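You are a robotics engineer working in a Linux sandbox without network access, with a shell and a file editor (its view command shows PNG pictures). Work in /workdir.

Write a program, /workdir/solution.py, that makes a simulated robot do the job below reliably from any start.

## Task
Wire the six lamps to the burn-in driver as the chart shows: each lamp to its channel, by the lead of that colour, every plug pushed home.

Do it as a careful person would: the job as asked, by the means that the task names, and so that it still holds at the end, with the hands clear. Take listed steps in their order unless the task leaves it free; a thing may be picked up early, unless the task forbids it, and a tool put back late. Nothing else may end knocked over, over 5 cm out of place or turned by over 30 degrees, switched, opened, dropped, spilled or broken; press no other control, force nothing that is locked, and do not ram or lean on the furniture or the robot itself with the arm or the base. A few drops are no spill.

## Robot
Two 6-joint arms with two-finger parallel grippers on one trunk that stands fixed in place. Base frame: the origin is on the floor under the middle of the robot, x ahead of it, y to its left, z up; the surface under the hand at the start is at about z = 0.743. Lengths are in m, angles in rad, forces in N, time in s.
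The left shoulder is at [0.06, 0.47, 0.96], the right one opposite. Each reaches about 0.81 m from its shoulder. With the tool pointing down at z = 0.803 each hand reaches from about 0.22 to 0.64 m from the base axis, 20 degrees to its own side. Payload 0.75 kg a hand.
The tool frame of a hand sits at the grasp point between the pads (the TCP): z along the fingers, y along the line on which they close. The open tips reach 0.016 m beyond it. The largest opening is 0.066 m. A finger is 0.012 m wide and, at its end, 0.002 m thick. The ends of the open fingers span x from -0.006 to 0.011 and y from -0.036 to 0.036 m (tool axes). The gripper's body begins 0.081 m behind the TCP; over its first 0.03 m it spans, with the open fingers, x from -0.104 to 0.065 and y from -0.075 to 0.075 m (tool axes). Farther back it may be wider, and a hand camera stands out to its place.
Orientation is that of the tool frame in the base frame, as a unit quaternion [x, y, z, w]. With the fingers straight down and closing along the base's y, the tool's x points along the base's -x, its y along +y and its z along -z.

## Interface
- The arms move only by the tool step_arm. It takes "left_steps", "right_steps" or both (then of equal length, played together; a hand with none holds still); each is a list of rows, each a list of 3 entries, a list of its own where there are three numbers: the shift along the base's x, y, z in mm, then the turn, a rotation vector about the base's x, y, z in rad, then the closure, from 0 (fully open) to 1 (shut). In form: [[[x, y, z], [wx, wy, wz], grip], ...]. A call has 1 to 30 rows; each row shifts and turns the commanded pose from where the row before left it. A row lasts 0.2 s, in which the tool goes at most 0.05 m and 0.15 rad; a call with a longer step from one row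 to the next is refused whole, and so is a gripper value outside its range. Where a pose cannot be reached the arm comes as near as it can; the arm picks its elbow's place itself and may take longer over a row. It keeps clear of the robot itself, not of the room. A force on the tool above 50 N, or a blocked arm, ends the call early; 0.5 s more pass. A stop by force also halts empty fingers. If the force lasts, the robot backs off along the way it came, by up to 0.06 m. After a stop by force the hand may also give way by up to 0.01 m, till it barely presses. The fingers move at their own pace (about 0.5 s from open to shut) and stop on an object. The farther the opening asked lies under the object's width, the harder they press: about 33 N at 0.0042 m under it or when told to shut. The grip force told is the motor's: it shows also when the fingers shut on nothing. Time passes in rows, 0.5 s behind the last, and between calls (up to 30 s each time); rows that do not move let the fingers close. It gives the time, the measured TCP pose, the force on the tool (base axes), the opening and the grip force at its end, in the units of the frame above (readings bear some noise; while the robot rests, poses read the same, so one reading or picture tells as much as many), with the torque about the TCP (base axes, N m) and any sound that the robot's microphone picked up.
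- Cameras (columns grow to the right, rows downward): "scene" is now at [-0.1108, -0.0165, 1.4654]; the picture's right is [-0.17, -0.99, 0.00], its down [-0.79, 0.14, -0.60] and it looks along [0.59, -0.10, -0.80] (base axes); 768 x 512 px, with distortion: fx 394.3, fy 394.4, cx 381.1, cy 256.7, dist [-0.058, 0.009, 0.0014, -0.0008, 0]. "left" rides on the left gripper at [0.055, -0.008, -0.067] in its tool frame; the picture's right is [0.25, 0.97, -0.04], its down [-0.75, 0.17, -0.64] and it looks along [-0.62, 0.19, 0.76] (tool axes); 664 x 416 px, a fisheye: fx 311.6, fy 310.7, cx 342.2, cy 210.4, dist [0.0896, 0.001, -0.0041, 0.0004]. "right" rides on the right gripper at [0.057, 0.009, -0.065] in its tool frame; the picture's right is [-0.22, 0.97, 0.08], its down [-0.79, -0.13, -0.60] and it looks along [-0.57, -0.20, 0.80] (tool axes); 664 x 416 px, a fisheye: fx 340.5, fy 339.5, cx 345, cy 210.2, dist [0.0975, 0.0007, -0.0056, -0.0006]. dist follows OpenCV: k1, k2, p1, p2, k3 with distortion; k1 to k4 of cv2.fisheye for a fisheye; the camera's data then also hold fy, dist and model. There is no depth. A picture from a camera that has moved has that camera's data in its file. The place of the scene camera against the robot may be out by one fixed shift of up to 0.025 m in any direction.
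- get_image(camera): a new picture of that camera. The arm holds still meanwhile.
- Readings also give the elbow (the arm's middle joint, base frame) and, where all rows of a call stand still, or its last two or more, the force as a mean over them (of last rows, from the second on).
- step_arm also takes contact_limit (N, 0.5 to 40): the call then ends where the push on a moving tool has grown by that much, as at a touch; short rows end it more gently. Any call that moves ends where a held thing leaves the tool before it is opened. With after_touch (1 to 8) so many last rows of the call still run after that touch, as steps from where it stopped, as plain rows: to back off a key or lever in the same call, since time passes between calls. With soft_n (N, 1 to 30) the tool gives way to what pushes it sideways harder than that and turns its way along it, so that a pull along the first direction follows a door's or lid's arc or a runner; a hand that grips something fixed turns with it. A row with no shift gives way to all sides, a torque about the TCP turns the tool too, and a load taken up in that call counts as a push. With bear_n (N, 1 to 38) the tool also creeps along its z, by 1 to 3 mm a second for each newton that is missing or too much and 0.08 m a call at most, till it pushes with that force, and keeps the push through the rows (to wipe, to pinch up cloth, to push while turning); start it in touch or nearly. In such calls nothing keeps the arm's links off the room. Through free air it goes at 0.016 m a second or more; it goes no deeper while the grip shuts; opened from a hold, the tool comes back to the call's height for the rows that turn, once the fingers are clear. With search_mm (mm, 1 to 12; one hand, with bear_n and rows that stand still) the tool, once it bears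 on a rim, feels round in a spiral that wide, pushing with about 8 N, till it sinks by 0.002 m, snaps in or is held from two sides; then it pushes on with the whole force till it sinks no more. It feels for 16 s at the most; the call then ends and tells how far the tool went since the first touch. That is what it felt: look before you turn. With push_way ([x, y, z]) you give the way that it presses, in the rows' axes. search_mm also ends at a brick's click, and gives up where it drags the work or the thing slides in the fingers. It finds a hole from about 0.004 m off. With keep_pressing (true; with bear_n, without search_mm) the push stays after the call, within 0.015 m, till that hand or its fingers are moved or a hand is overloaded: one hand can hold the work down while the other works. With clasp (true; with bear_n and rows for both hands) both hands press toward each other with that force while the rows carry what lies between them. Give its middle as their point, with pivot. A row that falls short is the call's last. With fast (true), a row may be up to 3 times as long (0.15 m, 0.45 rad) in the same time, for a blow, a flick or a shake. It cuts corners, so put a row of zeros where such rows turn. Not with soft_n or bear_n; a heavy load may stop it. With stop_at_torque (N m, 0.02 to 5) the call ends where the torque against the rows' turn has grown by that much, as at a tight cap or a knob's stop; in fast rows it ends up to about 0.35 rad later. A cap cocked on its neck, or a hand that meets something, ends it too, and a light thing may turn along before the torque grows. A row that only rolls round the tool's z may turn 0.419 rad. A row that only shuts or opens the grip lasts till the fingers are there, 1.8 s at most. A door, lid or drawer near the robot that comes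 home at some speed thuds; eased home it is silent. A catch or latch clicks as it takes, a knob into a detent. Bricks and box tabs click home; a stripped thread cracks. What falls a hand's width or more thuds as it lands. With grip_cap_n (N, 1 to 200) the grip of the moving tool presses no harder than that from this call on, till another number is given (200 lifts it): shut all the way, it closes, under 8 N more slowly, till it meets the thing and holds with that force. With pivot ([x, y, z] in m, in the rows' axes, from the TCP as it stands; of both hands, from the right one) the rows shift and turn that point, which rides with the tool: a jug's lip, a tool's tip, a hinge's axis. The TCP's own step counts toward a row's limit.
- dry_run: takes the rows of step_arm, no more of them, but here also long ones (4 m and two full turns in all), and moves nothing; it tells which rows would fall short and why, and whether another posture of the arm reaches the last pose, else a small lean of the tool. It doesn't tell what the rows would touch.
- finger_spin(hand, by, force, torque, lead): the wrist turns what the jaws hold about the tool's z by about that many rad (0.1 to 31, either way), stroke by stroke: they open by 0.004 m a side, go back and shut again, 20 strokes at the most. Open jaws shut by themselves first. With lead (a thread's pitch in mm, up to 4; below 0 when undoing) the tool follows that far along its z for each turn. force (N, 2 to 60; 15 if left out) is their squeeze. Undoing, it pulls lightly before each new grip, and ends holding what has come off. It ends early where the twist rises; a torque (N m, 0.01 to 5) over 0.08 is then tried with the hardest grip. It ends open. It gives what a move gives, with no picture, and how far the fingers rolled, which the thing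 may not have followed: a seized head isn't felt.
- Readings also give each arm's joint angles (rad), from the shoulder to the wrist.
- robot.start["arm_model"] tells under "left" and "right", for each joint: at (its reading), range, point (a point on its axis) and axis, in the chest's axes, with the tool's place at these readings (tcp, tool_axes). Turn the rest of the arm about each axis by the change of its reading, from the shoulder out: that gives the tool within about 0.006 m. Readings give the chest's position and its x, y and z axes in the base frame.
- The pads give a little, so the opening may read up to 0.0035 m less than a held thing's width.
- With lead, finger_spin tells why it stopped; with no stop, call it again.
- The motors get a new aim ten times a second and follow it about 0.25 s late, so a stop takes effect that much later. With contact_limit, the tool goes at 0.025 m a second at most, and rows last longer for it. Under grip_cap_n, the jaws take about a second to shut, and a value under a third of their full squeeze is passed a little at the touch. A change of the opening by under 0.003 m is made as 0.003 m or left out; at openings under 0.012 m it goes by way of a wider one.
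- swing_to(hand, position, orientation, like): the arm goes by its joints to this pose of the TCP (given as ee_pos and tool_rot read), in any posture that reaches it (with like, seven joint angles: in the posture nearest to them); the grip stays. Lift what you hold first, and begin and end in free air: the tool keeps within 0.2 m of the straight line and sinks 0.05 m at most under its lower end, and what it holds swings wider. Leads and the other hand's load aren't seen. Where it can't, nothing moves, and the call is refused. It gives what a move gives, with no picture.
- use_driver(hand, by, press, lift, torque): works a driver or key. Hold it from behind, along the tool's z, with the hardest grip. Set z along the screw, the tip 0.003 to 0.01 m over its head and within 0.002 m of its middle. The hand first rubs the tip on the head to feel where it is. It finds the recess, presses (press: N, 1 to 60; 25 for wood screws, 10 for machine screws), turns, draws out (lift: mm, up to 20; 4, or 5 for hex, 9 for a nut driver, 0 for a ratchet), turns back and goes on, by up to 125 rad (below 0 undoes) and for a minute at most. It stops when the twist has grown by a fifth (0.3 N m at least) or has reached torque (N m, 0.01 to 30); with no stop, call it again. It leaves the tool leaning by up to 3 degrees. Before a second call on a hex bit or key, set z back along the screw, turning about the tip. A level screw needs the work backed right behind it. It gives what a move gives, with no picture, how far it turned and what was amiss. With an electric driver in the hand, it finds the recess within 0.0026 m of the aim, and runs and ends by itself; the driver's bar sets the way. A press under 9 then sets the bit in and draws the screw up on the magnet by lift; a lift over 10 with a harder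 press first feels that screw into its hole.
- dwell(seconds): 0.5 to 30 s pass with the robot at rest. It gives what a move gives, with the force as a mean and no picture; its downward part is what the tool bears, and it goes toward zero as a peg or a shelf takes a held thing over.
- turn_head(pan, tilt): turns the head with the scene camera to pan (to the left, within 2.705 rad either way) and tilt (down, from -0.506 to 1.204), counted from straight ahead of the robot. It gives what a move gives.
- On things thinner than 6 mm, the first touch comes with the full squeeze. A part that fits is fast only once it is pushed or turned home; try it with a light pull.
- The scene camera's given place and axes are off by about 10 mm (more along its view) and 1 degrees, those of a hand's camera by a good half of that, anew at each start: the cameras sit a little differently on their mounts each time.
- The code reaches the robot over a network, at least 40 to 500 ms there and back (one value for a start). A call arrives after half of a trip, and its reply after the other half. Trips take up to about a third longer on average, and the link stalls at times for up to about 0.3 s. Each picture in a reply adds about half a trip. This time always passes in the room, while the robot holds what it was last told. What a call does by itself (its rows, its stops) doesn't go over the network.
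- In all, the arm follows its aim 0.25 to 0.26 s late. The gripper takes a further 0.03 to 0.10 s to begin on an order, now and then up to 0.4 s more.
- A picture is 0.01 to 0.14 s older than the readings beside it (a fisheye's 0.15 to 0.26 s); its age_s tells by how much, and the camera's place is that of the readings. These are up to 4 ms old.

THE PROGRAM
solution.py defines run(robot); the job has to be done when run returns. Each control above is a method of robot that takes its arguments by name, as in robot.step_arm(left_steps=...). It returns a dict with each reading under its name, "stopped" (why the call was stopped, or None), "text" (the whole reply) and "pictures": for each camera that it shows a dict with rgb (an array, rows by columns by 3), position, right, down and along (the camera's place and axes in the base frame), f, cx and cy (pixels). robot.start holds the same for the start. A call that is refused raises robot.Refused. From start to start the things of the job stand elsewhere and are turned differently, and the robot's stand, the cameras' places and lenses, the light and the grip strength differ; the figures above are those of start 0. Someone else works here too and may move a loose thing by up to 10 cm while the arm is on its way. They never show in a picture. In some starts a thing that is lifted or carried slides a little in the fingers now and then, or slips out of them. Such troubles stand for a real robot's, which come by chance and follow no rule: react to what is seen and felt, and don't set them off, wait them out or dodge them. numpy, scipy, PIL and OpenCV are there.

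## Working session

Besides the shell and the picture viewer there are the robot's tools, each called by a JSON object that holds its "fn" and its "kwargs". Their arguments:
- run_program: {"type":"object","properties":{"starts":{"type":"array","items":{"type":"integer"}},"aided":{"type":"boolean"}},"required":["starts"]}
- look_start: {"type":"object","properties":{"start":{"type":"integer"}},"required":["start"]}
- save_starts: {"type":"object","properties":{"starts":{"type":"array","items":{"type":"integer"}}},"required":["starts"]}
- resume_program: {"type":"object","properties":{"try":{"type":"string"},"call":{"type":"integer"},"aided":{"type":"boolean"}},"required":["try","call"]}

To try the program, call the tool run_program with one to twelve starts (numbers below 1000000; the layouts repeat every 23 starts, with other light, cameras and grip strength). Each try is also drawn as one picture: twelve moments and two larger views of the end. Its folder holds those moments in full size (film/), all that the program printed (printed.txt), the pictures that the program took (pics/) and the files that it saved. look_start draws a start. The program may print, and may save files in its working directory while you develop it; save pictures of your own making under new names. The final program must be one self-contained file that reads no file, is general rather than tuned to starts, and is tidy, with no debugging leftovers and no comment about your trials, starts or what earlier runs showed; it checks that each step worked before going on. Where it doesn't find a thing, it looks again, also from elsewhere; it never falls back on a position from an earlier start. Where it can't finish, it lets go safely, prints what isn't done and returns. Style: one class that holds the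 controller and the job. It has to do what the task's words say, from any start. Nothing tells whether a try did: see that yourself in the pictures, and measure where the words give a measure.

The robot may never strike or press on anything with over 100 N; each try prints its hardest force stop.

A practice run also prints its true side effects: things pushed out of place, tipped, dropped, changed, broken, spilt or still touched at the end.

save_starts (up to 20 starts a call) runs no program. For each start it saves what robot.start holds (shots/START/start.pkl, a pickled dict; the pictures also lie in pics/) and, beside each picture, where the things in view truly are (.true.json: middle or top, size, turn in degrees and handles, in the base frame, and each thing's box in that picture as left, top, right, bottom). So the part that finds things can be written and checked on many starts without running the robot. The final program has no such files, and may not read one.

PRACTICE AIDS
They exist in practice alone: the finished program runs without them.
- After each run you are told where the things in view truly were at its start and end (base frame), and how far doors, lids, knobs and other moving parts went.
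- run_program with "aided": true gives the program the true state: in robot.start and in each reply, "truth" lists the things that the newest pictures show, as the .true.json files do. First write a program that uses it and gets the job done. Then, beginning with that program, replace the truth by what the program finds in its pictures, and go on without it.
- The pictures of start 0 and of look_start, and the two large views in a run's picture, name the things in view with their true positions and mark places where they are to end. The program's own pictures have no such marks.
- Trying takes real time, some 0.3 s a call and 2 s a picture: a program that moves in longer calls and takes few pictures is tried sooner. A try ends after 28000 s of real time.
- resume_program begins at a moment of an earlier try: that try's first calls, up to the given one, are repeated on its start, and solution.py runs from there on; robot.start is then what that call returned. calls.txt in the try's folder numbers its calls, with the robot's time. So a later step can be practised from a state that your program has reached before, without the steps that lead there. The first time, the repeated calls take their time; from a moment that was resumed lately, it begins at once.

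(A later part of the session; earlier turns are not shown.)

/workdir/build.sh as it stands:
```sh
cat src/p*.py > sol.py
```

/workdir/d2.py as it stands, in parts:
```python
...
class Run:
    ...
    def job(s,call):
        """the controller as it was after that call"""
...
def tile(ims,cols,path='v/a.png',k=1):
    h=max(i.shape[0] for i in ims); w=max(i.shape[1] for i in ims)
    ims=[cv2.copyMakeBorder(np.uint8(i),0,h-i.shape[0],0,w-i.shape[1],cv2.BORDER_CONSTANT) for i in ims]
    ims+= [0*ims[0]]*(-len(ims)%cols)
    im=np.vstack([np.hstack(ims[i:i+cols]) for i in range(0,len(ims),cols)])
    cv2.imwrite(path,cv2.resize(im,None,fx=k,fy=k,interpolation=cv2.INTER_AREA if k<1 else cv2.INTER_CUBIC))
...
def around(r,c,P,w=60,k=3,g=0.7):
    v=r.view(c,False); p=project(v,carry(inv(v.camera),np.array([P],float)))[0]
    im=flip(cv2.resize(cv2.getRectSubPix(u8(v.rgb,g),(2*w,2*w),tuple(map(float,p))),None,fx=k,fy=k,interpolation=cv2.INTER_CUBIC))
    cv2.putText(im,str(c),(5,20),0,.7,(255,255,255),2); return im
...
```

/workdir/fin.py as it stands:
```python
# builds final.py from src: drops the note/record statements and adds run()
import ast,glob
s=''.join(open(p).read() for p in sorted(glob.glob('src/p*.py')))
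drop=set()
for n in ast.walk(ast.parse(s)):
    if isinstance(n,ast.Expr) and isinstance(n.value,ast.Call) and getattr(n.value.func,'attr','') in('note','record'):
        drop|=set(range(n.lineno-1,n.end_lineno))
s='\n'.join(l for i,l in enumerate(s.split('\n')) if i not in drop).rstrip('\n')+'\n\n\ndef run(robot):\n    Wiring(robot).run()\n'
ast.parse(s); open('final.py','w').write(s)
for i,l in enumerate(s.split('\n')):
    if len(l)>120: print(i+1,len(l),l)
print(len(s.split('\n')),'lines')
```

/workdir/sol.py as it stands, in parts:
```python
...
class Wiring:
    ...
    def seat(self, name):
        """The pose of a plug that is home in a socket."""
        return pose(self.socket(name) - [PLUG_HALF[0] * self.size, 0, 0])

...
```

{"fn": "resume_program", "kwargs": {"try": "024_start128", "call": 779}}

```text
start 128: the program ran to its end; ended at 2210 s after 228 calls; force stops 0; side effects: none; picture: runs/026_start128/film.png
truly, at the start (base frame, m): red lead middle [0.505, 0.391, 0.8]; red plug middle [0.437, 0.333, 0.755], turned -40.0 degrees; red plug middle [0.499, 0.245, 0.755], turned 159.0 degrees; blue lead middle [0.323, 0.468, 0.751]; blue plug middle [0.253, 0.343, 0.755], turned -145.0 degrees; blue plug middle [0.305, 0.326, 0.755], turned -87.0 degrees; yellow lead middle [0.379, 0.348, 0.751]; yellow plug middle [0.354, 0.206, 0.755], turned 114.0 degrees; yellow plug middle [0.402, 0.206, 0.755], turned 106.0 degrees; green lead middle [0.463, -0.164, 0.752]; green plug middle [0.442, -0.028, 0.755], turned -85.0 degrees; green plug middle [0.464, -0.017, 0.755], turned -152.0 degrees; white lead middle [0.43, -0.088, 0.757]; white plug middle [0.418, 0.054, 0.755], turned 108.0 degrees; white plug middle [0.465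, 0.047, 0.755], turned -98.0 degrees; orange lead middle [0.387, -0.069, 0.752]
truly, at the end (base frame, m): red lead middle [0.453, 0.326, 0.782]; red plug middle [0.501, 0.192, 0.788], turned 118.0 degrees; red plug middle [0.508, 0.481, 0.788], turned -90.0 degrees; blue lead middle [0.379, 0.287, 0.765]; blue plug middle [0.5, 0.155, 0.788], turned 92.0 degrees; blue plug middle [0.505, 0.411, 0.789], turned -12.0 degrees; yellow lead middle [0.377, 0.215, 0.764]; yellow plug middle [0.498, 0.08, 0.788], turned 159.0 degrees; yellow plug middle [0.504, 0.341, 0.788], turned -170.0 degrees; green lead middle [0.421, 0.048, 0.772]; green plug middle [0.502, 0.229, 0.789], turned 12.0 degrees; green plug middle [0.493, -0.07, 0.788], turned -95.0 degrees; white lead middle [0.419, -0.091, 0.778]; white plug middle [0.497, 0.043, 0.788], turned 90.0 degrees; white plug middle [0.491, -0.138, 0.788], turned 134.0 degrees; orange lead middle [0.439, -0.054, 0.778]
```

```bash
cd /workdir && python3 lg.py 026_start128 | cut -c1-260; python3 - <<'E'
from d2 import *
r=Run('024_start90')
j=r.job(2186)
ims=[around(r,c,j.seat(n)[:3,3],50,4) for c,n in ((901,'E'),(2184,'E'),(2182,'D'),(2186,'F'))]
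tile(ims,4,k=0.8)
E
```

```text
== 026_start128
49 r green N a0.17 c6.11 t0.5 (-262,-224,2900)>(-125,-143) MISS110 s0.0 s0.9 s2.8
119 l green N a0.138 c6.04 t0.5 (-267,-103,-3183)>(-113,0) MISS110 s1.6
148 l green 1 a0.0 c-0.05 t0.5 (-173,-77,-1828) s11.0 held0.98/0.98[-1.3,3.8,383.5]0.011 held0.97/0.99[-1.5,4.2,381.4]0.011 held0.98/0.99[-1.9,4.4,379.3]0.011 pin[-0.2,-0.2,-1.2]r-0.0/0.426 0.7/21 1.8/18 3.1/26 6.2/25 11.3/35* seat13.8/35 i1:1.0[-0.6,-0.2]
228 END [] 0 2
```

View /workdir/v/a.png

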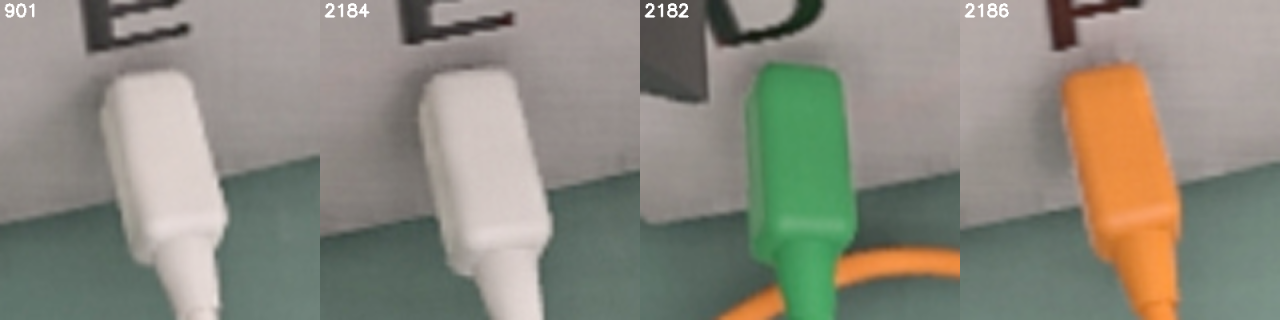

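```bash
cd /workdir && sh build.sh && python3 fin.py && python3 chk.py final.py && cp final.py solution.py && rm -rf src_027 && cp -r src src_027 && grep -n "open(\|note\|record\b\|pickle\|print(" solution.py; grep -n "#" solution.py | cut -c1-150 | tail -40; python3 -c "import solution"
```

```text
1628 lines
read only ['Refused', 'T', 'add', 'all', 'any', 'append', 'as_euler', 'as_matrix', 'as_rotvec', 'astype', 'copy', 'discard', 'get', 'get_image', 'intersection', 'isalpha', 'isdigit', 'items', 'join', 'max', 'mean', 'min', 'pop', 'query', 'reshape', 'shape', 'split', 'start', 'step_arm', 'sum', 'tolist', 'turn_head', 'update', 'values']
never read ['__init__'] ['_']
job. ['along', 'arm', 'arrived', 'cost', 'grip', 'grips', 'handle', 'held', 'others', 'planned', 'plug', 'roll', 'socket', 'spot', 'tolerance']
1616:            print("The robot refused a call:", refusal)
1623:        print("Not done: no plug is home in " + ", ".join(missing) if missing else "All twelve plugs are home.")
32:DECK_FRONT, DECK_TOP = 0.16, 0.845  # the robot's own deck in the base frame, with some room
33:GAP = 0.022  # the opening with which the fingers go round a plug
34:PINCH = np.array([0.0037, 0, 0.0135])  # where the middle of a held plug should be
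35:FRICTION = np.array([2.7, 17.0, 6.5, 3.0, 4.0, 5.0]) / 1000  # how far each joint trails its command
36:STIFFNESS = np.array([140, 250, 320, 90, 200, 40])  # of each joint's motor, in N m per rad
38:JOINT_LOW, JOINT_HIGH = [-2.9, -1.7, 0.6, -2.0, 0.2, -2.9], [2.9, 1.17, 3.0, 2.0, 2.1, 2.9]  # of postures to work in
39:ARM_PLAY = np.diag([0.0012] * 3 + [0.005] * 3 + [0]) ** 2  # what the calibration leaves of a hand camera's error
42:# A plug in its own frame: x runs from the middle of the body to the pin.
45:TIPPED = 0.6  # the usual pitch of a plug that stands on its pin
46:SHORTFALLS = (0.0011, 0.0014, 0.0022)  # how far out a plug that is home may look: unheard, snapped in, pushed again
50:BLOOM = 0.6  # pixels by which a plug looks wider than it is
53:MAP_CORNER, MAP_STEP, MAP_SIZE = np.array([0, 0.62]), 0.0015, (850, 310)  # the bench as seen from above
55:# The hand's x, z and lean for a row of views of the bench: the usual one, and two for a closer look.
57:# Outlines of the labels in tenths of a millimetre from their socket (right, up), the ink to their left.
103:# ---------------------------------------------------------------- poses, cameras and fitting
252:# ---------------------------------------------------------------- the rig
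418:# ---------------------------------------------------------------- the arms
531:# ---------------------------------------------------------------- the leads
577:    masks *= ramp(lights / (cv2.dilate(lights * masks, np.ones((5, 5))) + 1), 0.25, 0.5)  # takes off the glow
617:        if view.slopes is not None:  # faint edges count too: in shade, in glare, or with the same colour behind
847:# ---------------------------------------------------------------- the chart
900:        self.chart = {}  # socket: colour
901:        self.home = set()  # the sockets that have their plug
902:        self.hanging = {}  # socket: a plug that is in it, but not home
903:        self.unsure = set()  # the sockets that have to be looked at
904:        self.seatings = Counter()  # socket: how often its plug was pushed home since it snapped in
906:        self.views = []  # of the bench as it is now
907:        self.failures = []  # jobs that went wrong
908:        self.spots = []  # where leads were put down: colour, place
911:    # ------------------------------------------------------------ where the hands are
994:    # ------------------------------------------------------------ moving
1088:    # ------------------------------------------------------------ looking
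1176:    # ------------------------------------------------------------ finding the leads
1258:    # ------------------------------------------------------------ choosing what to do next
1344:        # Plugs near the rig go before leads hang over them, and of those the most awkward first.
1365:        if job.along < 0.07:  # the plug is lifted along
1367:        else:  # it is dragged once the cable is taut
1412:    # ------------------------------------------------------------ handling the leads
1459:        if job.along:  # a cable is gripped with the fingertips just on the bench
1465:            if job.along and arm.opening < 0.001:  # the cable runs above the bench, where the fingers don't meet
```

{"fn": "run_program", "kwargs": {"starts": [237,238,239,240,241,242,243,244,245,246,247,248]}}

```text
start 237: the program ran to its end; ended at 1379 s after 735 calls; force stops 1, the hardest at 50 N; side effects: none; picture: runs/027_start237/film.png
truly, at the start (base frame, m): red lead middle [0.482, 0.095, 0.738]; red plug middle [0.425, -0.034, 0.741], turned 163.0 degrees; red plug middle [0.473, -0.031, 0.741], turned 18.0 degrees; blue lead middle [0.28, 0.303, 0.737]; blue plug middle [0.302, 0.146, 0.741], turned 137.0 degrees; blue plug middle [0.358, 0.204, 0.741], turned -60.0 degrees; yellow lead middle [0.414, 0.247, 0.737]; yellow plug middle [0.37, 0.111, 0.741], turned -85.0 degrees; yellow plug middle [0.452, 0.109, 0.742], turned 133.0 degrees; green lead middle [0.402, -0.154, 0.739]; green plug middle [0.337, -0.027, 0.741], turned 108.0 degrees; green plug middle [0.382, -0.013, 0.741], turned 134.0 degrees; white lead middle [0.327, -0.28, 0.739]; white plug middle [0.4, -0.153, 0.741], turned 123.0 degrees; white plug middle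 [0.434, -0.188, 0.741], turned 144.0 degrees; orange lead middle [0.335, -0.32, 0.739]
truly, at the end (base frame, m): red lead middle [0.454, 0.179, 0.756]; red plug middle [0.534, 0.027, 0.773], turned 87.0 degrees; red plug middle [0.565, 0.314, 0.774], turned 87.0 degrees; blue lead middle [0.42, 0.124, 0.749]; blue plug middle [0.53, -0.01, 0.773], turned 86.0 degrees; blue plug middle [0.557, 0.244, 0.773], turned -160.0 degrees; yellow lead middle [0.435, 0.082, 0.751]; yellow plug middle [0.522, -0.084, 0.773], turned -100.0 degrees; yellow plug middle [0.549, 0.175, 0.773], turned 144.0 degrees; green lead middle [0.464, -0.132, 0.77]; green plug middle [0.538, 0.062, 0.774], turned -96.0 degrees; green plug middle [0.505, -0.232, 0.774], turned 163.0 degrees; white lead middle [0.431, -0.242, 0.771]; white plug middle [0.518, -0.122, 0.773], turned -52.0 degrees; white plug middle [0.498, -0.302, 0.774], turned 84.0 degrees; orange lead middle [0.432, -0.222, 0.757]
All twelve plugs are home.

start 238: the program ran to its end; ended at 1259 s after 657 calls; force stops 0; side effects: none; picture: runs/027_start238/film.png
truly, at the start (base frame, m): red lead middle [0.472, 0.411, 0.744]; red plug middle [0.501, 0.305, 0.748], turned -114.0 degrees; red plug middle [0.524, 0.268, 0.747], turned 133.0 degrees; blue lead middle [0.333, 0.29, 0.744]; blue plug middle [0.334, 0.147, 0.747], turned 121.0 degrees; blue plug middle [0.381, 0.157, 0.747], turned 99.0 degrees; yellow lead middle [0.327, 0.447, 0.744]; yellow plug middle [0.344, 0.311, 0.747], turned -98.0 degrees; yellow plug middle [0.392, 0.324, 0.747], turned -68.0 degrees; green lead middle [0.404, -0.034, 0.747]; green plug middle [0.392, 0.114, 0.748], turned -52.0 degrees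; green plug middle [0.402, 0.08, 0.747], turned -73.0 degrees; white lead middle [0.46, 0.03, 0.745]; white plug middle [0.464, 0.174, 0.747], turned -86.0 degrees; white plug middle [0.533, 0.154, 0.747], turned -120.0 degrees; orange lead middle [0.342, -0.043, 0.744]
truly, at the end (base frame, m): red lead middle [0.402, 0.37, 0.758]; red plug middle [0.504, 0.534, 0.78], turned 87.0 degrees; red plug middle [0.528, 0.246, 0.78], turned -86.0 degrees; blue lead middle [0.396, 0.322, 0.758]; blue plug middle [0.531, 0.209, 0.78], turned -141.0 degrees; blue plug middle [0.51, 0.464, 0.78], turned 154.0 degrees; yellow lead middle [0.405, 0.269, 0.758]; yellow plug middle [0.537, 0.135, 0.78], turned -87.0 degrees; yellow plug middle [0.515, 0.395, 0.78], turned 117.0 degrees; green lead middle [0.42, 0.121, 0.756]; green plug middle [0.525, 0.282, 0.78], turned -135.0 degrees; green plug middle [0.548, -0.014, 0.78], turned -88.0 degrees; white lead middle [0.44, -0.012, 0.761]; white plug middle [0.54, 0.098, 0.78], turned 98.0 degrees; white plug middle [0.554, -0.084, 0.78], turned -86.0 degrees; orange lead middle [0.457, 0.003, 0.769]
All twelve plugs are home.

start 239: the program ran to its end; ended at 1876 s after 892 calls; force stops 0; side effects: none; picture: runs/027_start239/film.png
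truly, at the start (base frame, m): red lead middle [0.483, 0.321, 0.735]; red plug middle [0.431, 0.212, 0.739], turned -124.0 degrees; red plug middle [0.521, 0.154, 0.739], turned 133.0 degrees; blue lead middle [0.365, 0.41, 0.735]; blue plug middle [0.271, 0.296, 0.739], turned 53.0 degrees; blue plug middle [0.315, 0.279, 0.739], turned 95.0 degrees; yellow lead middle [0.302, 0.285, 0.737]; yellow plug middle [0.367, 0.156, 0.739], turned 129.0 degrees; yellow plug middle [0.405, 0.185, 0.739], turned 118.0 degrees; green lead middle [0.388, -0.042, 0.739]; green plug middle [0.39, 0.07, 0.741], turned -161.0 degrees; green plug middle [0.44, 0.102, 0.739], turned 121.0 degrees; white lead middle [0.434, -0.126, 0.736]; white plug middle [0.472, 0.037, 0.739], turned 139.0 degrees; white plug middle [0.462, -0.03, 0.739], turned -152.0 degrees; orange lead middle [0.381, -0.058, 0.736]
truly, at the end (base frame, m): red lead middle [0.481, 0.256, 0.753]; red plug middle [0.53, 0.449, 0.774], turned 107.0 degrees; red plug middle [0.548, 0.16, 0.774], turned 88.0 degrees; blue lead middle [0.418, 0.231, 0.75]; blue plug middle [0.551, 0.121, 0.775], turned 88.0 degrees; blue plug middle [0.534, 0.375, 0.774], turned -178.0 degrees; yellow lead middle [0.432, 0.2, 0.751]; yellow plug middle [0.556, 0.041, 0.774], turned 92.0 degrees; yellow plug middle [0.539, 0.3, 0.774], turned 145.0 degrees; green lead middle [0.5, 0.066, 0.769]; green plug middle [0.546, 0.199, 0.774], turned 96.0 degrees; green plug middle [0.564, -0.098, 0.774], turned 91.0 degrees; white lead middle [0.429, -0.101, 0.75]; white plug middle [0.558, 0.001, 0.774], turned 93.0 degrees; white plug middle [0.569, -0.174, 0.774], turned -11.0 degrees; orange lead middle [0.459, -0.083, 0.76]
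All twelve plugs are home.

start 240: the program ran to its end; ended at 1908 s after 958 calls; force stops 0; side effects: none; picture: runs/027_start240/film.png
truly, at the start (base frame, m): red lead middle [0.442, 0.287, 0.743]; red plug middle [0.461, 0.132, 0.747], turned 124.0 degrees; red plug middle [0.46, 0.169, 0.747], turned -89.0 degrees; blue lead middle [0.341, 0.479, 0.743]; blue plug middle [0.335, 0.33, 0.747], turned 67.0 degrees; blue plug middle [0.363, 0.347, 0.747], turned -119.0 degrees; yellow lead middle [0.352, 0.384, 0.744]; yellow plug middle [0.346, 0.243, 0.747], turned 145.0 degrees; yellow plug middle [0.394, 0.247, 0.747], turned 127.0 degrees; green lead middle [0.359, 0.062, 0.743]; green plug middle [0.306, 0.197, 0.747], turned -22.0 degrees; green plug middle [0.374, 0.197, 0.747], turned 96.0 degrees; white lead middle [0.438, -0.084, 0.743]; white plug middle [0.456, 0.023, 0.747], turned -89.0 degrees; white plug middle [0.526, 0.062, 0.747], turned 43.0 degrees; orange lead middle [0.272, -0.138, 0.745]
truly, at the end (base frame, m): red lead middle [0.462, 0.369, 0.76]; red plug middle [0.563, 0.502, 0.78], turned -73.0 degrees; red plug middle [0.539, 0.215, 0.781], turned 39.0 degrees; blue lead middle [0.421, 0.312, 0.76]; blue plug middle [0.536, 0.177, 0.781], turned -40.0 degrees; blue plug middle [0.557, 0.432, 0.78], turned 52.0 degrees; yellow lead middle [0.425, 0.268, 0.757]; yellow plug middle [0.529, 0.102, 0.781], turned 81.0 degrees; yellow plug middle [0.551, 0.361, 0.78], turned 148.0 degrees; green lead middle [0.494, 0.075, 0.763]; green plug middle [0.516, -0.045, 0.781], turned -97.0 degrees; green plug middle [0.542, 0.252, 0.781], turned -150.0 degrees; white lead middle [0.446, -0.063,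 0.764]; white plug middle [0.526, 0.063, 0.78], turned -95.0 degrees; white plug middle [0.51, -0.116, 0.781], turned 154.0 degrees; orange lead middle [0.472, -0.047, 0.761]
All twelve plugs are home.

start 241: the program ran to its end; ended at 1765 s after 825 calls; force stops 0; side effects: none; picture: runs/027_start241/film.png
truly, at the start (base frame, m): red lead middle [0.373, 0.14, 0.737]; red plug middle [0.343, -0.002, 0.74], turned 59.0 degrees; red plug middle [0.391, -0.005, 0.74], turned -15.0 degrees; blue lead middle [0.304, 0.156, 0.738]; blue plug middle [0.241, 0.029, 0.74], turned 166.0 degrees; blue plug middle [0.307, 0.016, 0.74], turned -146.0 degrees; yellow lead middle [0.42, 0.329, 0.736]; yellow plug middle [0.379, 0.194, 0.74], turned -88.0 degrees; yellow plug middle [0.458, 0.187, 0.74], turned -113.0 degrees; green lead middle [0.403, -0.229, 0.736]; green plug middle [0.348, -0.1, 0.74], turned -42.0 degrees; green plug middle [0.373, -0.085, 0.74], turned 160.0 degrees; white lead middle [0.449, -0.206, 0.738]; white plug middle [0.426, -0.058, 0.74], turned 76.0 degrees; white plug middle [0.487, -0.086, 0.74], turned -147.0 degrees; orange lead middle [0.245, -0.274, 0.736]
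truly, at the end (base frame, m): red lead middle [0.385, 0.218, 0.756]; red plug middle [0.499, 0.082, 0.776], turned 91.0 degrees; red plug middle [0.489, 0.371, 0.776], turned 35.0 degrees; blue lead middle [0.435, 0.199, 0.755]; blue plug middle [0.492, 0.296, 0.776], turned -23.0 degrees; blue plug middle [0.501, 0.042, 0.776], turned 93.0 degrees; yellow lead middle [0.407, 0.142, 0.757]; yellow plug middle [0.504, -0.04, 0.776], turned 91.0 degrees; yellow plug middle [0.495, 0.22, 0.776], turned -120.0 degrees; green lead middle [0.385, -0.034, 0.751]; green plug middle [0.498, 0.122, 0.775], turned 5.0 degrees; green plug middle [0.509, -0.178, 0.775], turned 54.0 degrees; white lead middle [0.381, -0.171, 0.748]; white plug middle [0.505, -0.08, 0.776], turned 88.0 degrees; white plug middle [0.512, -0.254, 0.776], turned -45.0 degrees; orange lead middle [0.407, -0.166, 0.754]
All twelve plugs are home.

start 242: the program ran to its end; ended at 4035 s after 1846 calls; force stops 2, the hardest at 50 N; side effects: none; picture: runs/027_start242/film.png
truly, at the start (base frame, m): red lead middle [0.385, 0.307, 0.749]; red plug middle [0.369, 0.147, 0.748], turned 101.0 degrees; red plug middle [0.455, 0.237, 0.748], turned 113.0 degrees; blue lead middle [0.286, 0.175, 0.746]; blue plug middle [0.301, 0.043, 0.748], turned -86.0 degrees; blue plug middle [0.357, 0.057, 0.748], turned 0.0 degrees; yellow lead middle [0.297, 0.337, 0.744]; yellow plug middle [0.246, 0.16, 0.748], turned 81.0 degrees; yellow plug middle [0.328, 0.25, 0.748], turned -126.0 degrees; green lead middle [0.396, -0.056, 0.744]; green plug middle [0.436, 0.084, 0.748], turned 62.0 degrees; green plug middle [0.479, 0.063, 0.748], turned 64.0 degrees; white lead middle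 [0.451, -0.16, 0.744]; white plug middle [0.437, 0.004, 0.748], turned 102.0 degrees; white plug middle [0.466, -0.044, 0.748], turned -117.0 degrees; orange lead middle [0.324, -0.227, 0.745]
truly, at the end (base frame, m): red lead middle [0.441, 0.279, 0.764]; red plug middle [0.453, 0.434, 0.783], turned -84.0 degrees; red plug middle [0.485, 0.145, 0.783], turned 79.0 degrees; blue lead middle [0.379, 0.236, 0.773]; blue plug middle [0.462, 0.359, 0.783], turned 96.0 degrees; blue plug middle [0.489, 0.106, 0.783], turned -100.0 degrees; yellow lead middle [0.369, 0.142, 0.759]; yellow plug middle [0.498, 0.026, 0.782], turned 96.0 degrees; yellow plug middle [0.469, 0.285, 0.784], turned -16.0 degrees; green lead middle [0.432, 0.009, 0.765]; green plug middle [0.48, 0.185, 0.783], turned -31.0 degrees; green plug middle [0.513, -0.113, 0.783], turned -84.0 degrees; white lead middle [0.462, -0.081, 0.758]; white plug middle [0.502, -0.013, 0.783], turned 92.0 degrees; white plug middle [0.521, -0.188, 0.783], turned 80.0 degrees; orange lead middle [0.425, -0.108, 0.768]
All twelve plugs are home.

start 243: the program ran to its end; ended at 2303 s after 1159 calls; force stops 0; side effects: none; picture: runs/027_start243/film.png
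truly, at the start (base frame, m): red lead middle [0.505, 0.391, 0.8]; red plug middle [0.436, 0.333, 0.755], turned -39.0 degrees; red plug middle [0.499, 0.245, 0.755], turned 159.0 degrees; blue lead middle [0.323, 0.468, 0.751]; blue plug middle [0.252, 0.343, 0.755], turned -144.0 degrees; blue plug middle [0.305, 0.326, 0.755], turned -86.0 degrees; yellow lead middle [0.379, 0.348, 0.751]; yellow plug middle [0.354, 0.206, 0.755], turned 113.0 degrees; yellow plug middle [0.402, 0.206, 0.755], turned 106.0 degrees; green lead middle [0.463, -0.163, 0.752]; green plug middle [0.442, -0.028, 0.755], turned -85.0 degrees; green plug middle [0.464, -0.017, 0.755], turned -156.0 degrees; white lead middle [0.43, -0.088, 0.757]; white plug middle [0.418, 0.054, 0.755], turned 100.0 degrees; white plug middle [0.465, 0.047, 0.755], turned -97.0 degrees; orange lead middle [0.386, -0.069, 0.752]
truly, at the end (base frame, m): red lead middle [0.397, 0.322, 0.778]; red plug middle [0.501, 0.192, 0.788], turned -44.0 degrees; red plug middle [0.508, 0.481, 0.788], turned -92.0 degrees; blue lead middle [0.378, 0.28, 0.771]; blue plug middle [0.5, 0.155, 0.788], turned -132.0 degrees; blue plug middle [0.506, 0.411, 0.788], turned 93.0 degrees; yellow lead middle [0.377, 0.228, 0.767]; yellow plug middle [0.498, 0.08, 0.787], turned 174.0 degrees; yellow plug middle [0.504, 0.341, 0.788], turned 167.0 degrees; green lead middle [0.388, 0.067, 0.769]; green plug middle [0.502, 0.229, 0.788], turned -93.0 degrees; green plug middle [0.493, -0.069, 0.787], turned 73.0 degrees; white lead middle [0.38, -0.005, 0.772]; white plug middle [0.497, 0.043, 0.788], turned -86.0 degrees; white plug middle [0.491, -0.139, 0.789], turned 165.0 degrees; orange lead middle [0.424, -0.024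, 0.781]
All twelve plugs are home.

start 244: the program ran to its end; ended at 1535 s after 729 calls; force stops 0; side effects: none; picture: runs/027_start244/film.png
truly, at the start (base frame, m): red lead middle [0.492, 0.4, 0.739]; red plug middle [0.422, 0.25, 0.742], turned 37.0 degrees; red plug middle [0.519, 0.291, 0.742], turned -80.0 degrees; blue lead middle [0.327, 0.217, 0.741]; blue plug middle [0.308, 0.115, 0.742], turned -56.0 degrees; blue plug middle [0.324, 0.052, 0.742], turned 84.0 degrees; yellow lead middle [0.38, 0.293, 0.739]; yellow plug middle [0.235, 0.219, 0.743], turned -140.0 degrees; yellow plug middle [0.4, 0.136, 0.742], turned 109.0 degrees; green lead middle [0.383, -0.027, 0.739]; green plug middle [0.437, 0.106, 0.742], turned 111.0 degrees; green plug middle [0.478, 0.081, 0.742], turned 34.0 degrees; white lead middle [0.411, -0.145, 0.739]; white plug middle [0.446, -0.015, 0.742], turned -129.0 degrees; white plug middle [0.504, -0.025, 0.742], turned -54.0 degrees; orange lead middle [0.281, -0.156, 0.74]
truly, at the end (base frame, m): red lead middle [0.485, 0.297, 0.753]; red plug middle [0.536, 0.154, 0.776], turned -29.0 degrees; red plug middle [0.554, 0.442, 0.776], turned 68.0 degrees; blue lead middle [0.416, 0.246, 0.756]; blue plug middle [0.533, 0.116, 0.775], turned 149.0 degrees; blue plug middle [0.549, 0.371, 0.776], turned 144.0 degrees; yellow lead middle [0.495, 0.206, 0.753]; yellow plug middle [0.544, 0.301, 0.775], turned 171.0 degrees; yellow plug middle [0.528, 0.041, 0.776], turned 87.0 degrees; green lead middle [0.435, 0.047, 0.753]; green plug middle [0.518, -0.106, 0.776], turned -65.0 degrees; green plug middle [0.538, 0.191, 0.776], turned -89.0 degrees; white lead middle [0.406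, -0.074, 0.751]; white plug middle [0.513, -0.177, 0.776], turned 12.0 degrees; white plug middle [0.526, 0.003, 0.776], turned 85.0 degrees; orange lead middle [0.408, -0.08, 0.758]
All twelve plugs are home.

start 245: the program ran to its end; ended at 1528 s after 740 calls; force stops 0; side effects: none; picture: runs/027_start245/film.png
truly, at the start (base frame, m): red lead middle [0.518, 0.228, 0.737]; red plug middle [0.455, 0.142, 0.74], turned -169.0 degrees; red plug middle [0.463, 0.064, 0.74], turned 81.0 degrees; blue lead middle [0.292, 0.145, 0.736]; blue plug middle [0.226, -0.014, 0.74], turned 58.0 degrees; blue plug middle [0.328, 0.028, 0.74], turned -63.0 degrees; yellow lead middle [0.456, 0.182, 0.736]; yellow plug middle [0.369, 0.111, 0.74], turned -141.0 degrees; yellow plug middle [0.415, 0.023, 0.74], turned -95.0 degrees; green lead middle [0.469, -0.152, 0.738]; green plug middle [0.404, -0.028, 0.74], turned 77.0 degrees; green plug middle [0.449, -0.01, 0.74], turned 110.0 degrees; white lead middle [0.381, -0.264, 0.736]; white plug middle [0.374, -0.12, 0.74], turned -67.0 degrees; white plug middle [0.453, -0.132, 0.74], turned 59.0 degrees; orange lead middle [0.27, -0.262, 0.736]
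truly, at the end (base frame, m): red lead middle [0.494, 0.197, 0.756]; red plug middle [0.571, 0.311, 0.775], turned -11.0 degrees; red plug middle [0.544, 0.024, 0.774], turned 84.0 degrees; blue lead middle [0.427, 0.126, 0.756]; blue plug middle [0.54, -0.015, 0.775], turned -94.0 degrees; blue plug middle [0.565, 0.24, 0.774], turned -96.0 degrees; yellow lead middle [0.455, 0.101, 0.756]; yellow plug middle [0.532, -0.092, 0.774], turned -96.0 degrees; yellow plug middle [0.558, 0.168, 0.774], turned 85.0 degrees; green lead middle [0.419, -0.1, 0.751]; green plug middle [0.547, 0.062, 0.775], turned -97.0 degrees; green plug middle [0.518, -0.236, 0.774], turned -7.0 degrees; white lead middle [0.395, -0.185, 0.752]; white plug middle [0.529, -0.13, 0.774], turned 79.0 degrees; white plug middle [0.511, -0.308, 0.774], turned -95.0 degrees; orange lead middle [0.409, -0.207, 0.755]
All twelve plugs are home.

start 246: the program ran to its end; ended at 1976 s after 997 calls; force stops 1, the hardest at 50 N; side effects: none; picture: runs/027_start246/film.png
truly, at the start (base frame, m): red lead middle [0.508, 0.282, 0.752]; red plug middle [0.509, 0.16, 0.756], turned -63.0 degrees; red plug middle [0.529, 0.141, 0.756], turned 24.0 degrees; blue lead middle [0.257, 0.234, 0.752]; blue plug middle [0.24, 0.084, 0.756], turned 65.0 degrees; blue plug middle [0.276, 0.102, 0.756], turned 56.0 degrees; yellow lead middle [0.351, 0.125, 0.754]; yellow plug middle [0.428, -0.003, 0.756], turned -55.0 degrees; yellow plug middle [0.402, 0.08, 0.756], turned 144.0 degrees; green lead middle [0.371, -0.176, 0.754]; green plug middle [0.347, -0.014, 0.756], turned 13.0 degrees; green plug middle [0.406, -0.063, 0.756], turned -101.0 degrees; white lead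 middle [0.407, -0.181, 0.752]; white plug middle [0.471, -0.024, 0.756], turned 11.0 degrees; white plug middle [0.486, -0.101, 0.756], turned 174.0 degrees; orange lead middle [0.247, -0.311, 0.752]
truly, at the end (base frame, m): red lead middle [0.426, 0.176, 0.766]; red plug middle [0.538, 0.039, 0.789], turned 88.0 degrees; red plug middle [0.551, 0.327, 0.789], turned 167.0 degrees; blue lead middle [0.432, 0.127, 0.774]; blue plug middle [0.536, 0.0, 0.791], turned -84.0 degrees; blue plug middle [0.548, 0.256, 0.789], turned 172.0 degrees; yellow lead middle [0.437, 0.057, 0.765]; yellow plug middle [0.544, 0.184, 0.79], turned -99.0 degrees; yellow plug middle [0.533, -0.076, 0.79], turned -95.0 degrees; green lead middle [0.419, -0.073, 0.765]; green plug middle [0.54, 0.077, 0.79], turned -96.0 degrees; green plug middle [0.526, -0.222, 0.789], turned -32.0 degrees; white lead middle [0.412, -0.198, 0.766]; white plug middle [0.522, -0.293, 0.789], turned 5.0 degrees; white plug middle [0.531, -0.114, 0.789], turned 84.0 degrees; orange lead middle [0.416, -0.201, 0.768]
All twelve plugs are home.

start 247: the program ran to its end; ended at 3076 s after 1540 calls; force stops 5, the hardest at 54 N; side effects: none; picture: runs/027_start247/film.png
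truly, at the start (base frame, m): red lead middle [0.462, 0.311, 0.752]; red plug middle [0.434, 0.152, 0.755], turned 75.0 degrees; red plug middle [0.478, 0.187, 0.755], turned -95.0 degrees; blue lead middle [0.285, 0.322, 0.753]; blue plug middle [0.243, 0.191, 0.755], turned -163.0 degrees; blue plug middle [0.288, 0.169, 0.755], turned 136.0 degrees; yellow lead middle [0.283, 0.353, 0.754]; yellow plug middle [0.353, 0.228, 0.756], turned -51.0 degrees; yellow plug middle [0.393, 0.255, 0.755], turned -139.0 degrees; green lead middle [0.31, -0.081, 0.754]; green plug middle [0.359, 0.025, 0.755], turned 163.0 degrees; green plug middle [0.385, 0.055, 0.755], turned 168.0 degrees; white lead middle [0.474, -0.033, 0.752]; white plug middle [0.481, 0.126, 0.755], turned 20.0 degrees; white plug middle [0.446, 0.063, 0.756], turned -45.0 degrees; orange lead middle [0.402, -0.185, 0.752]
truly, at the end (base frame, m): red lead middle [0.404, 0.288, 0.772]; red plug middle [0.502, 0.452, 0.791], turned -84.0 degrees; red plug middle [0.535, 0.163, 0.791], turned -84.0 degrees; blue lead middle [0.425, 0.207, 0.769]; blue plug middle [0.54, 0.123, 0.791], turned 110.0 degrees; blue plug middle [0.511, 0.375, 0.791], turned -84.0 degrees; yellow lead middle [0.444, 0.182, 0.775]; yellow plug middle [0.52, 0.3, 0.791], turned 97.0 degrees; yellow plug middle [0.549, 0.042, 0.792], turned 96.0 degrees; green lead middle [0.459, 0.002, 0.771]; green plug middle [0.531, 0.203, 0.792], turned -115.0 degrees; green plug middle [0.565, -0.095, 0.791], turned 95.0 degrees; white lead middle [0.448, -0.097, 0.769]; white plug middle [0.573, -0.171, 0.792], turned -143.0 degrees; white plug middle [0.553, 0.002, 0.791], turned 96.0 degrees; orange lead middle [0.468, -0.092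, 0.773]
All twelve plugs are home.

start 248: the program ran to its end; ended at 2436 s after 1071 calls; force stops 1, the hardest at 50 N; side effects: none; picture: runs/027_start248/film.png
truly, at the start (base frame, m): red lead middle [0.489, 0.187, 0.739]; red plug middle [0.473, 0.036, 0.742], turned 93.0 degrees; red plug middle [0.499, 0.057, 0.742], turned -70.0 degrees; blue lead middle [0.232, 0.243, 0.739]; blue plug middle [0.244, 0.101, 0.742], turned -66.0 degrees; blue plug middle [0.29, 0.11, 0.742], turned -52.0 degrees; yellow lead middle [0.306, 0.116, 0.739]; yellow plug middle [0.326, -0.027, 0.742], turned 114.0 degrees; yellow plug middle [0.372, -0.012, 0.742], turned 121.0 degrees; green lead middle [0.458, -0.318, 0.74]; green plug middle [0.402, -0.196, 0.742], turned -70.0 degrees; green plug middle [0.454, -0.171, 0.743], turned -78.0 degrees; white lead middle [0.5, -0.173, 0.766]; white plug middle [0.449, -0.051, 0.742], turned 26.0 degrees; white plug middle [0.494, -0.035, 0.742], turned 27.0 degrees; orange lead middle [0.285, -0.374, 0.739]
truly, at the end (base frame, m): red lead middle [0.405, 0.205, 0.754]; red plug middle [0.529, 0.341, 0.776], turned -99.0 degrees; red plug middle [0.522, 0.052, 0.776], turned -90.0 degrees; blue lead middle [0.418, 0.143, 0.76]; blue plug middle [0.528, 0.27, 0.776], turned 116.0 degrees; blue plug middle [0.521, 0.014, 0.776], turned 87.0 degrees; yellow lead middle [0.398, 0.072, 0.752]; yellow plug middle [0.519, -0.062, 0.776], turned -93.0 degrees; yellow plug middle [0.526, 0.199, 0.776], turned 115.0 degrees; green lead middle [0.402, -0.068, 0.756]; green plug middle [0.523, 0.09, 0.776], turned -92.0 degrees; green plug middle [0.514, -0.208, 0.776], turned 148.0 degrees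; white lead middle [0.443, -0.221, 0.752]; white plug middle [0.513, -0.28, 0.776], turned -92.0 degrees; white plug middle [0.517, -0.101, 0.777], turned 123.0 degrees; orange lead middle [0.435, -0.185, 0.762]
All twelve plugs are home.
```

```bash
cd /workdir && cmp solution.py runs/027_start237/solution.py && echo same; ls runs/027_start237 runs/027_start237/film; ls runs/027_start237/pics | head -5; ls runs/027_start237/pics | tail -4; for s in 237 242 246 247 248; do echo == $s; grep -v "step_arm$\|get_image$\|turn_head$" runs/027_start$s/calls.txt | head; done
python3 - <<'E'
import numpy as np
# order: A B C 1 2 3 5 6 D E
T={237:[(.565,.314,.774),(.557,.244,.773),(.549,.175,.773),(.538,.062,.774),(.534,.027,.773),(.53,-.01,.773),(.522,-.084,.773),(.518,-.122,.773),(.505,-.232,.774),(.498,-.302,.774)],
238:[(.504,.534,.78),(.51,.464,.78),(.515,.395,.78),(.525,.282,.78),(.528,.246,.78),(.531,.209,.78),(.537,.135,.78),(.54,.098,.78),(.548,-.014,.78),(.554,-.084,.78)],
239:[(.53,.449,.774),(.534,.375,.774),(.539,.3,.774),(.546,.199,.774),(.548,.16,.774),(.551,.121,.775),(.556,.041,.774),(.558,.001,.774),(.564,-.098,.774),(.569,-.174,.774)],
240:[(.563,.502,.78),(.557,.432,.78),(.551,.361,.78),(.542,.252,.781),(.539,.215,.781),(.536,.177,.781),(.529,.102,.781),(.526,.063,.78),(.516,-.045,.781),(.51,-.116,.781)],
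241:[(.489,.371,.776),(.492,.296,.776),(.495,.22,.776),(.498,.122,.775),(.499,.082,.776),(.501,.042,.776),(.504,-.04,.776),(.505,-.08,.776),(.509,-.178,.775),(.512,-.254,.776)],
242:[(.453,.434,.783),(.462,.359,.783),(.469,.285,.784),(.48,.185,.783),(.485,.145,.783),(.489,.106,.783),(.498,.026,.782),(.502,-.013,.783),(.513,-.113,.783),(.521,-.188,.783)],
243:[(.508,.481,.788),(.506,.411,.788),(.504,.341,.788),(.502,.229,.788),(.501,.192,.788),(.5,.155,.788),(.498,.08,.787),(.497,.043,.788),(.493,-.069,.787),(.491,-.139,.789)],
244:[(.554,.442,.776),(.549,.371,.776),(.544,.301,.775),(.538,.191,.776),(.536,.154,.776),(.533,.116,.775),(.528,.041,.776),(.526,.003,.776),(.518,-.106,.776),(.513,-.177,.776)],
245:[(.571,.311,.775),(.565,.24,.774),(.558,.168,.774),(.547,.062,.775),(.544,.024,.774),(.54,-.015,.775),(.532,-.092,.774),(.529,-.13,.774),(.518,-.236,.774),(.511,-.308,.774)],
246:[(.551,.327,.789),(.548,.256,.789),(.544,.184,.79),(.54,.077,.79),(.538,.039,.789),(.536,0,.791),(.533,-.076,.79),(.531,-.114,.789),(.526,-.222,.789),(.522,-.293,.789)],
247:[(.502,.452,.791),(.511,.375,.791),(.52,.3,.791),(.531,.203,.792),(.535,.163,.791),(.54,.123,.791),(.549,.042,.792),(.553,.002,.791),(.565,-.095,.791),(.573,-.171,.792)],
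248:[(.529,.341,.776),(.528,.27,.776),(.526,.199,.776),(.523,.09,.776),(.522,.052,.776),(.521,.014,.776),(.519,-.062,.776),(.517,-.101,.777),(.514,-.208,.776),(.513,-.28,.776)]}
for s,P in T.items():
    P=np.array(P); r=P[:,0]-np.polyval(np.polyfit(P[:,1],P[:,0],1),P[:,1])
    print(s,'order ok',bool((np.diff(P[:,1])<0).all()),'off line mm %.1f'%(np.abs(r).max()*1e3),'z spread %.0f'%(np.ptp(P[:,2])*1e3),np.round(-np.diff(P[:,1])*1e3))
E
```

```text
same
runs/027_start237:
calls.txt
film
film.png
pics
printed.txt
solution.py

runs/027_start237/film:
00_0s.png
01_37s.png
02_90s.png
03_133s.png
04_217s.png
05_305s.png
06_481s.png
07_670s.png
08_830s.png
09_973s.png
10_1202s.png
11_1379s.png
000_left.json
000_left.png
000_right.json
000_right.png
000_scene.json
792_left.json
792_left.png
794_left.json
794_left.png
== 237
== 242
== 246
== 247
== 248
237 order ok True off line mm 0.8 z spread 1 [ 70.  69. 113.  35.  37.  74.  38. 110.  70.]
238 order ok True off line mm 0.7 z spread 0 [ 70.  69. 113.  36.  37.  74.  37. 112.  70.]
239 order ok True off line mm 0.5 z spread 1 [ 74.  75. 101.  39.  39.  80.  40.  99.  76.]
240 order ok True off line mm 0.6 z spread 1 [ 70.  71. 109.  37.  38.  75.  39. 108.  71.]
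241 order ok True off line mm 0.5 z spread 1 [75. 76. 98. 40. 40. 82. 40. 98. 76.]
242 order ok True off line mm 0.6 z spread 2 [ 75.  74. 100.  40.  39.  80.  39. 100.  75.]
243 order ok True off line mm 0.7 z spread 2 [ 70.  70. 112.  37.  37.  75.  37. 112.  70.]
244 order ok True off line mm 0.8 z spread 1 [ 71.  70. 110.  37.  38.  75.  38. 109.  71.]
245 order ok True off line mm 0.6 z spread 1 [ 71.  72. 106.  38.  39.  77.  38. 106.  72.]
246 order ok True off line mm 0.6 z spread 2 [ 71.  72. 107.  38.  39.  76.  38. 108.  71.]
247 order ok True off line mm 0.5 z spread 1 [77. 75. 97. 40. 40. 81. 40. 97. 76.]
248 order ok True off line mm 0.7 z spread 1 [ 71.  71. 109.  38.  38.  76.  39. 107.  72.]
```

```bash
cd /workdir && python3 - <<'E'
import cv2,glob,numpy as np
ims=[]
for s in range(237,249):
    f=sorted(glob.glob(f'runs/027_start{s}/film/*.png'))[-1]; im=cv2.imread(f)
    if s==237: print(im.shape, cv2.imread(f'runs/027_start{s}/film.png').shape)
E
```

```text
(400, 640, 3) (1000, 1280, 3)
```

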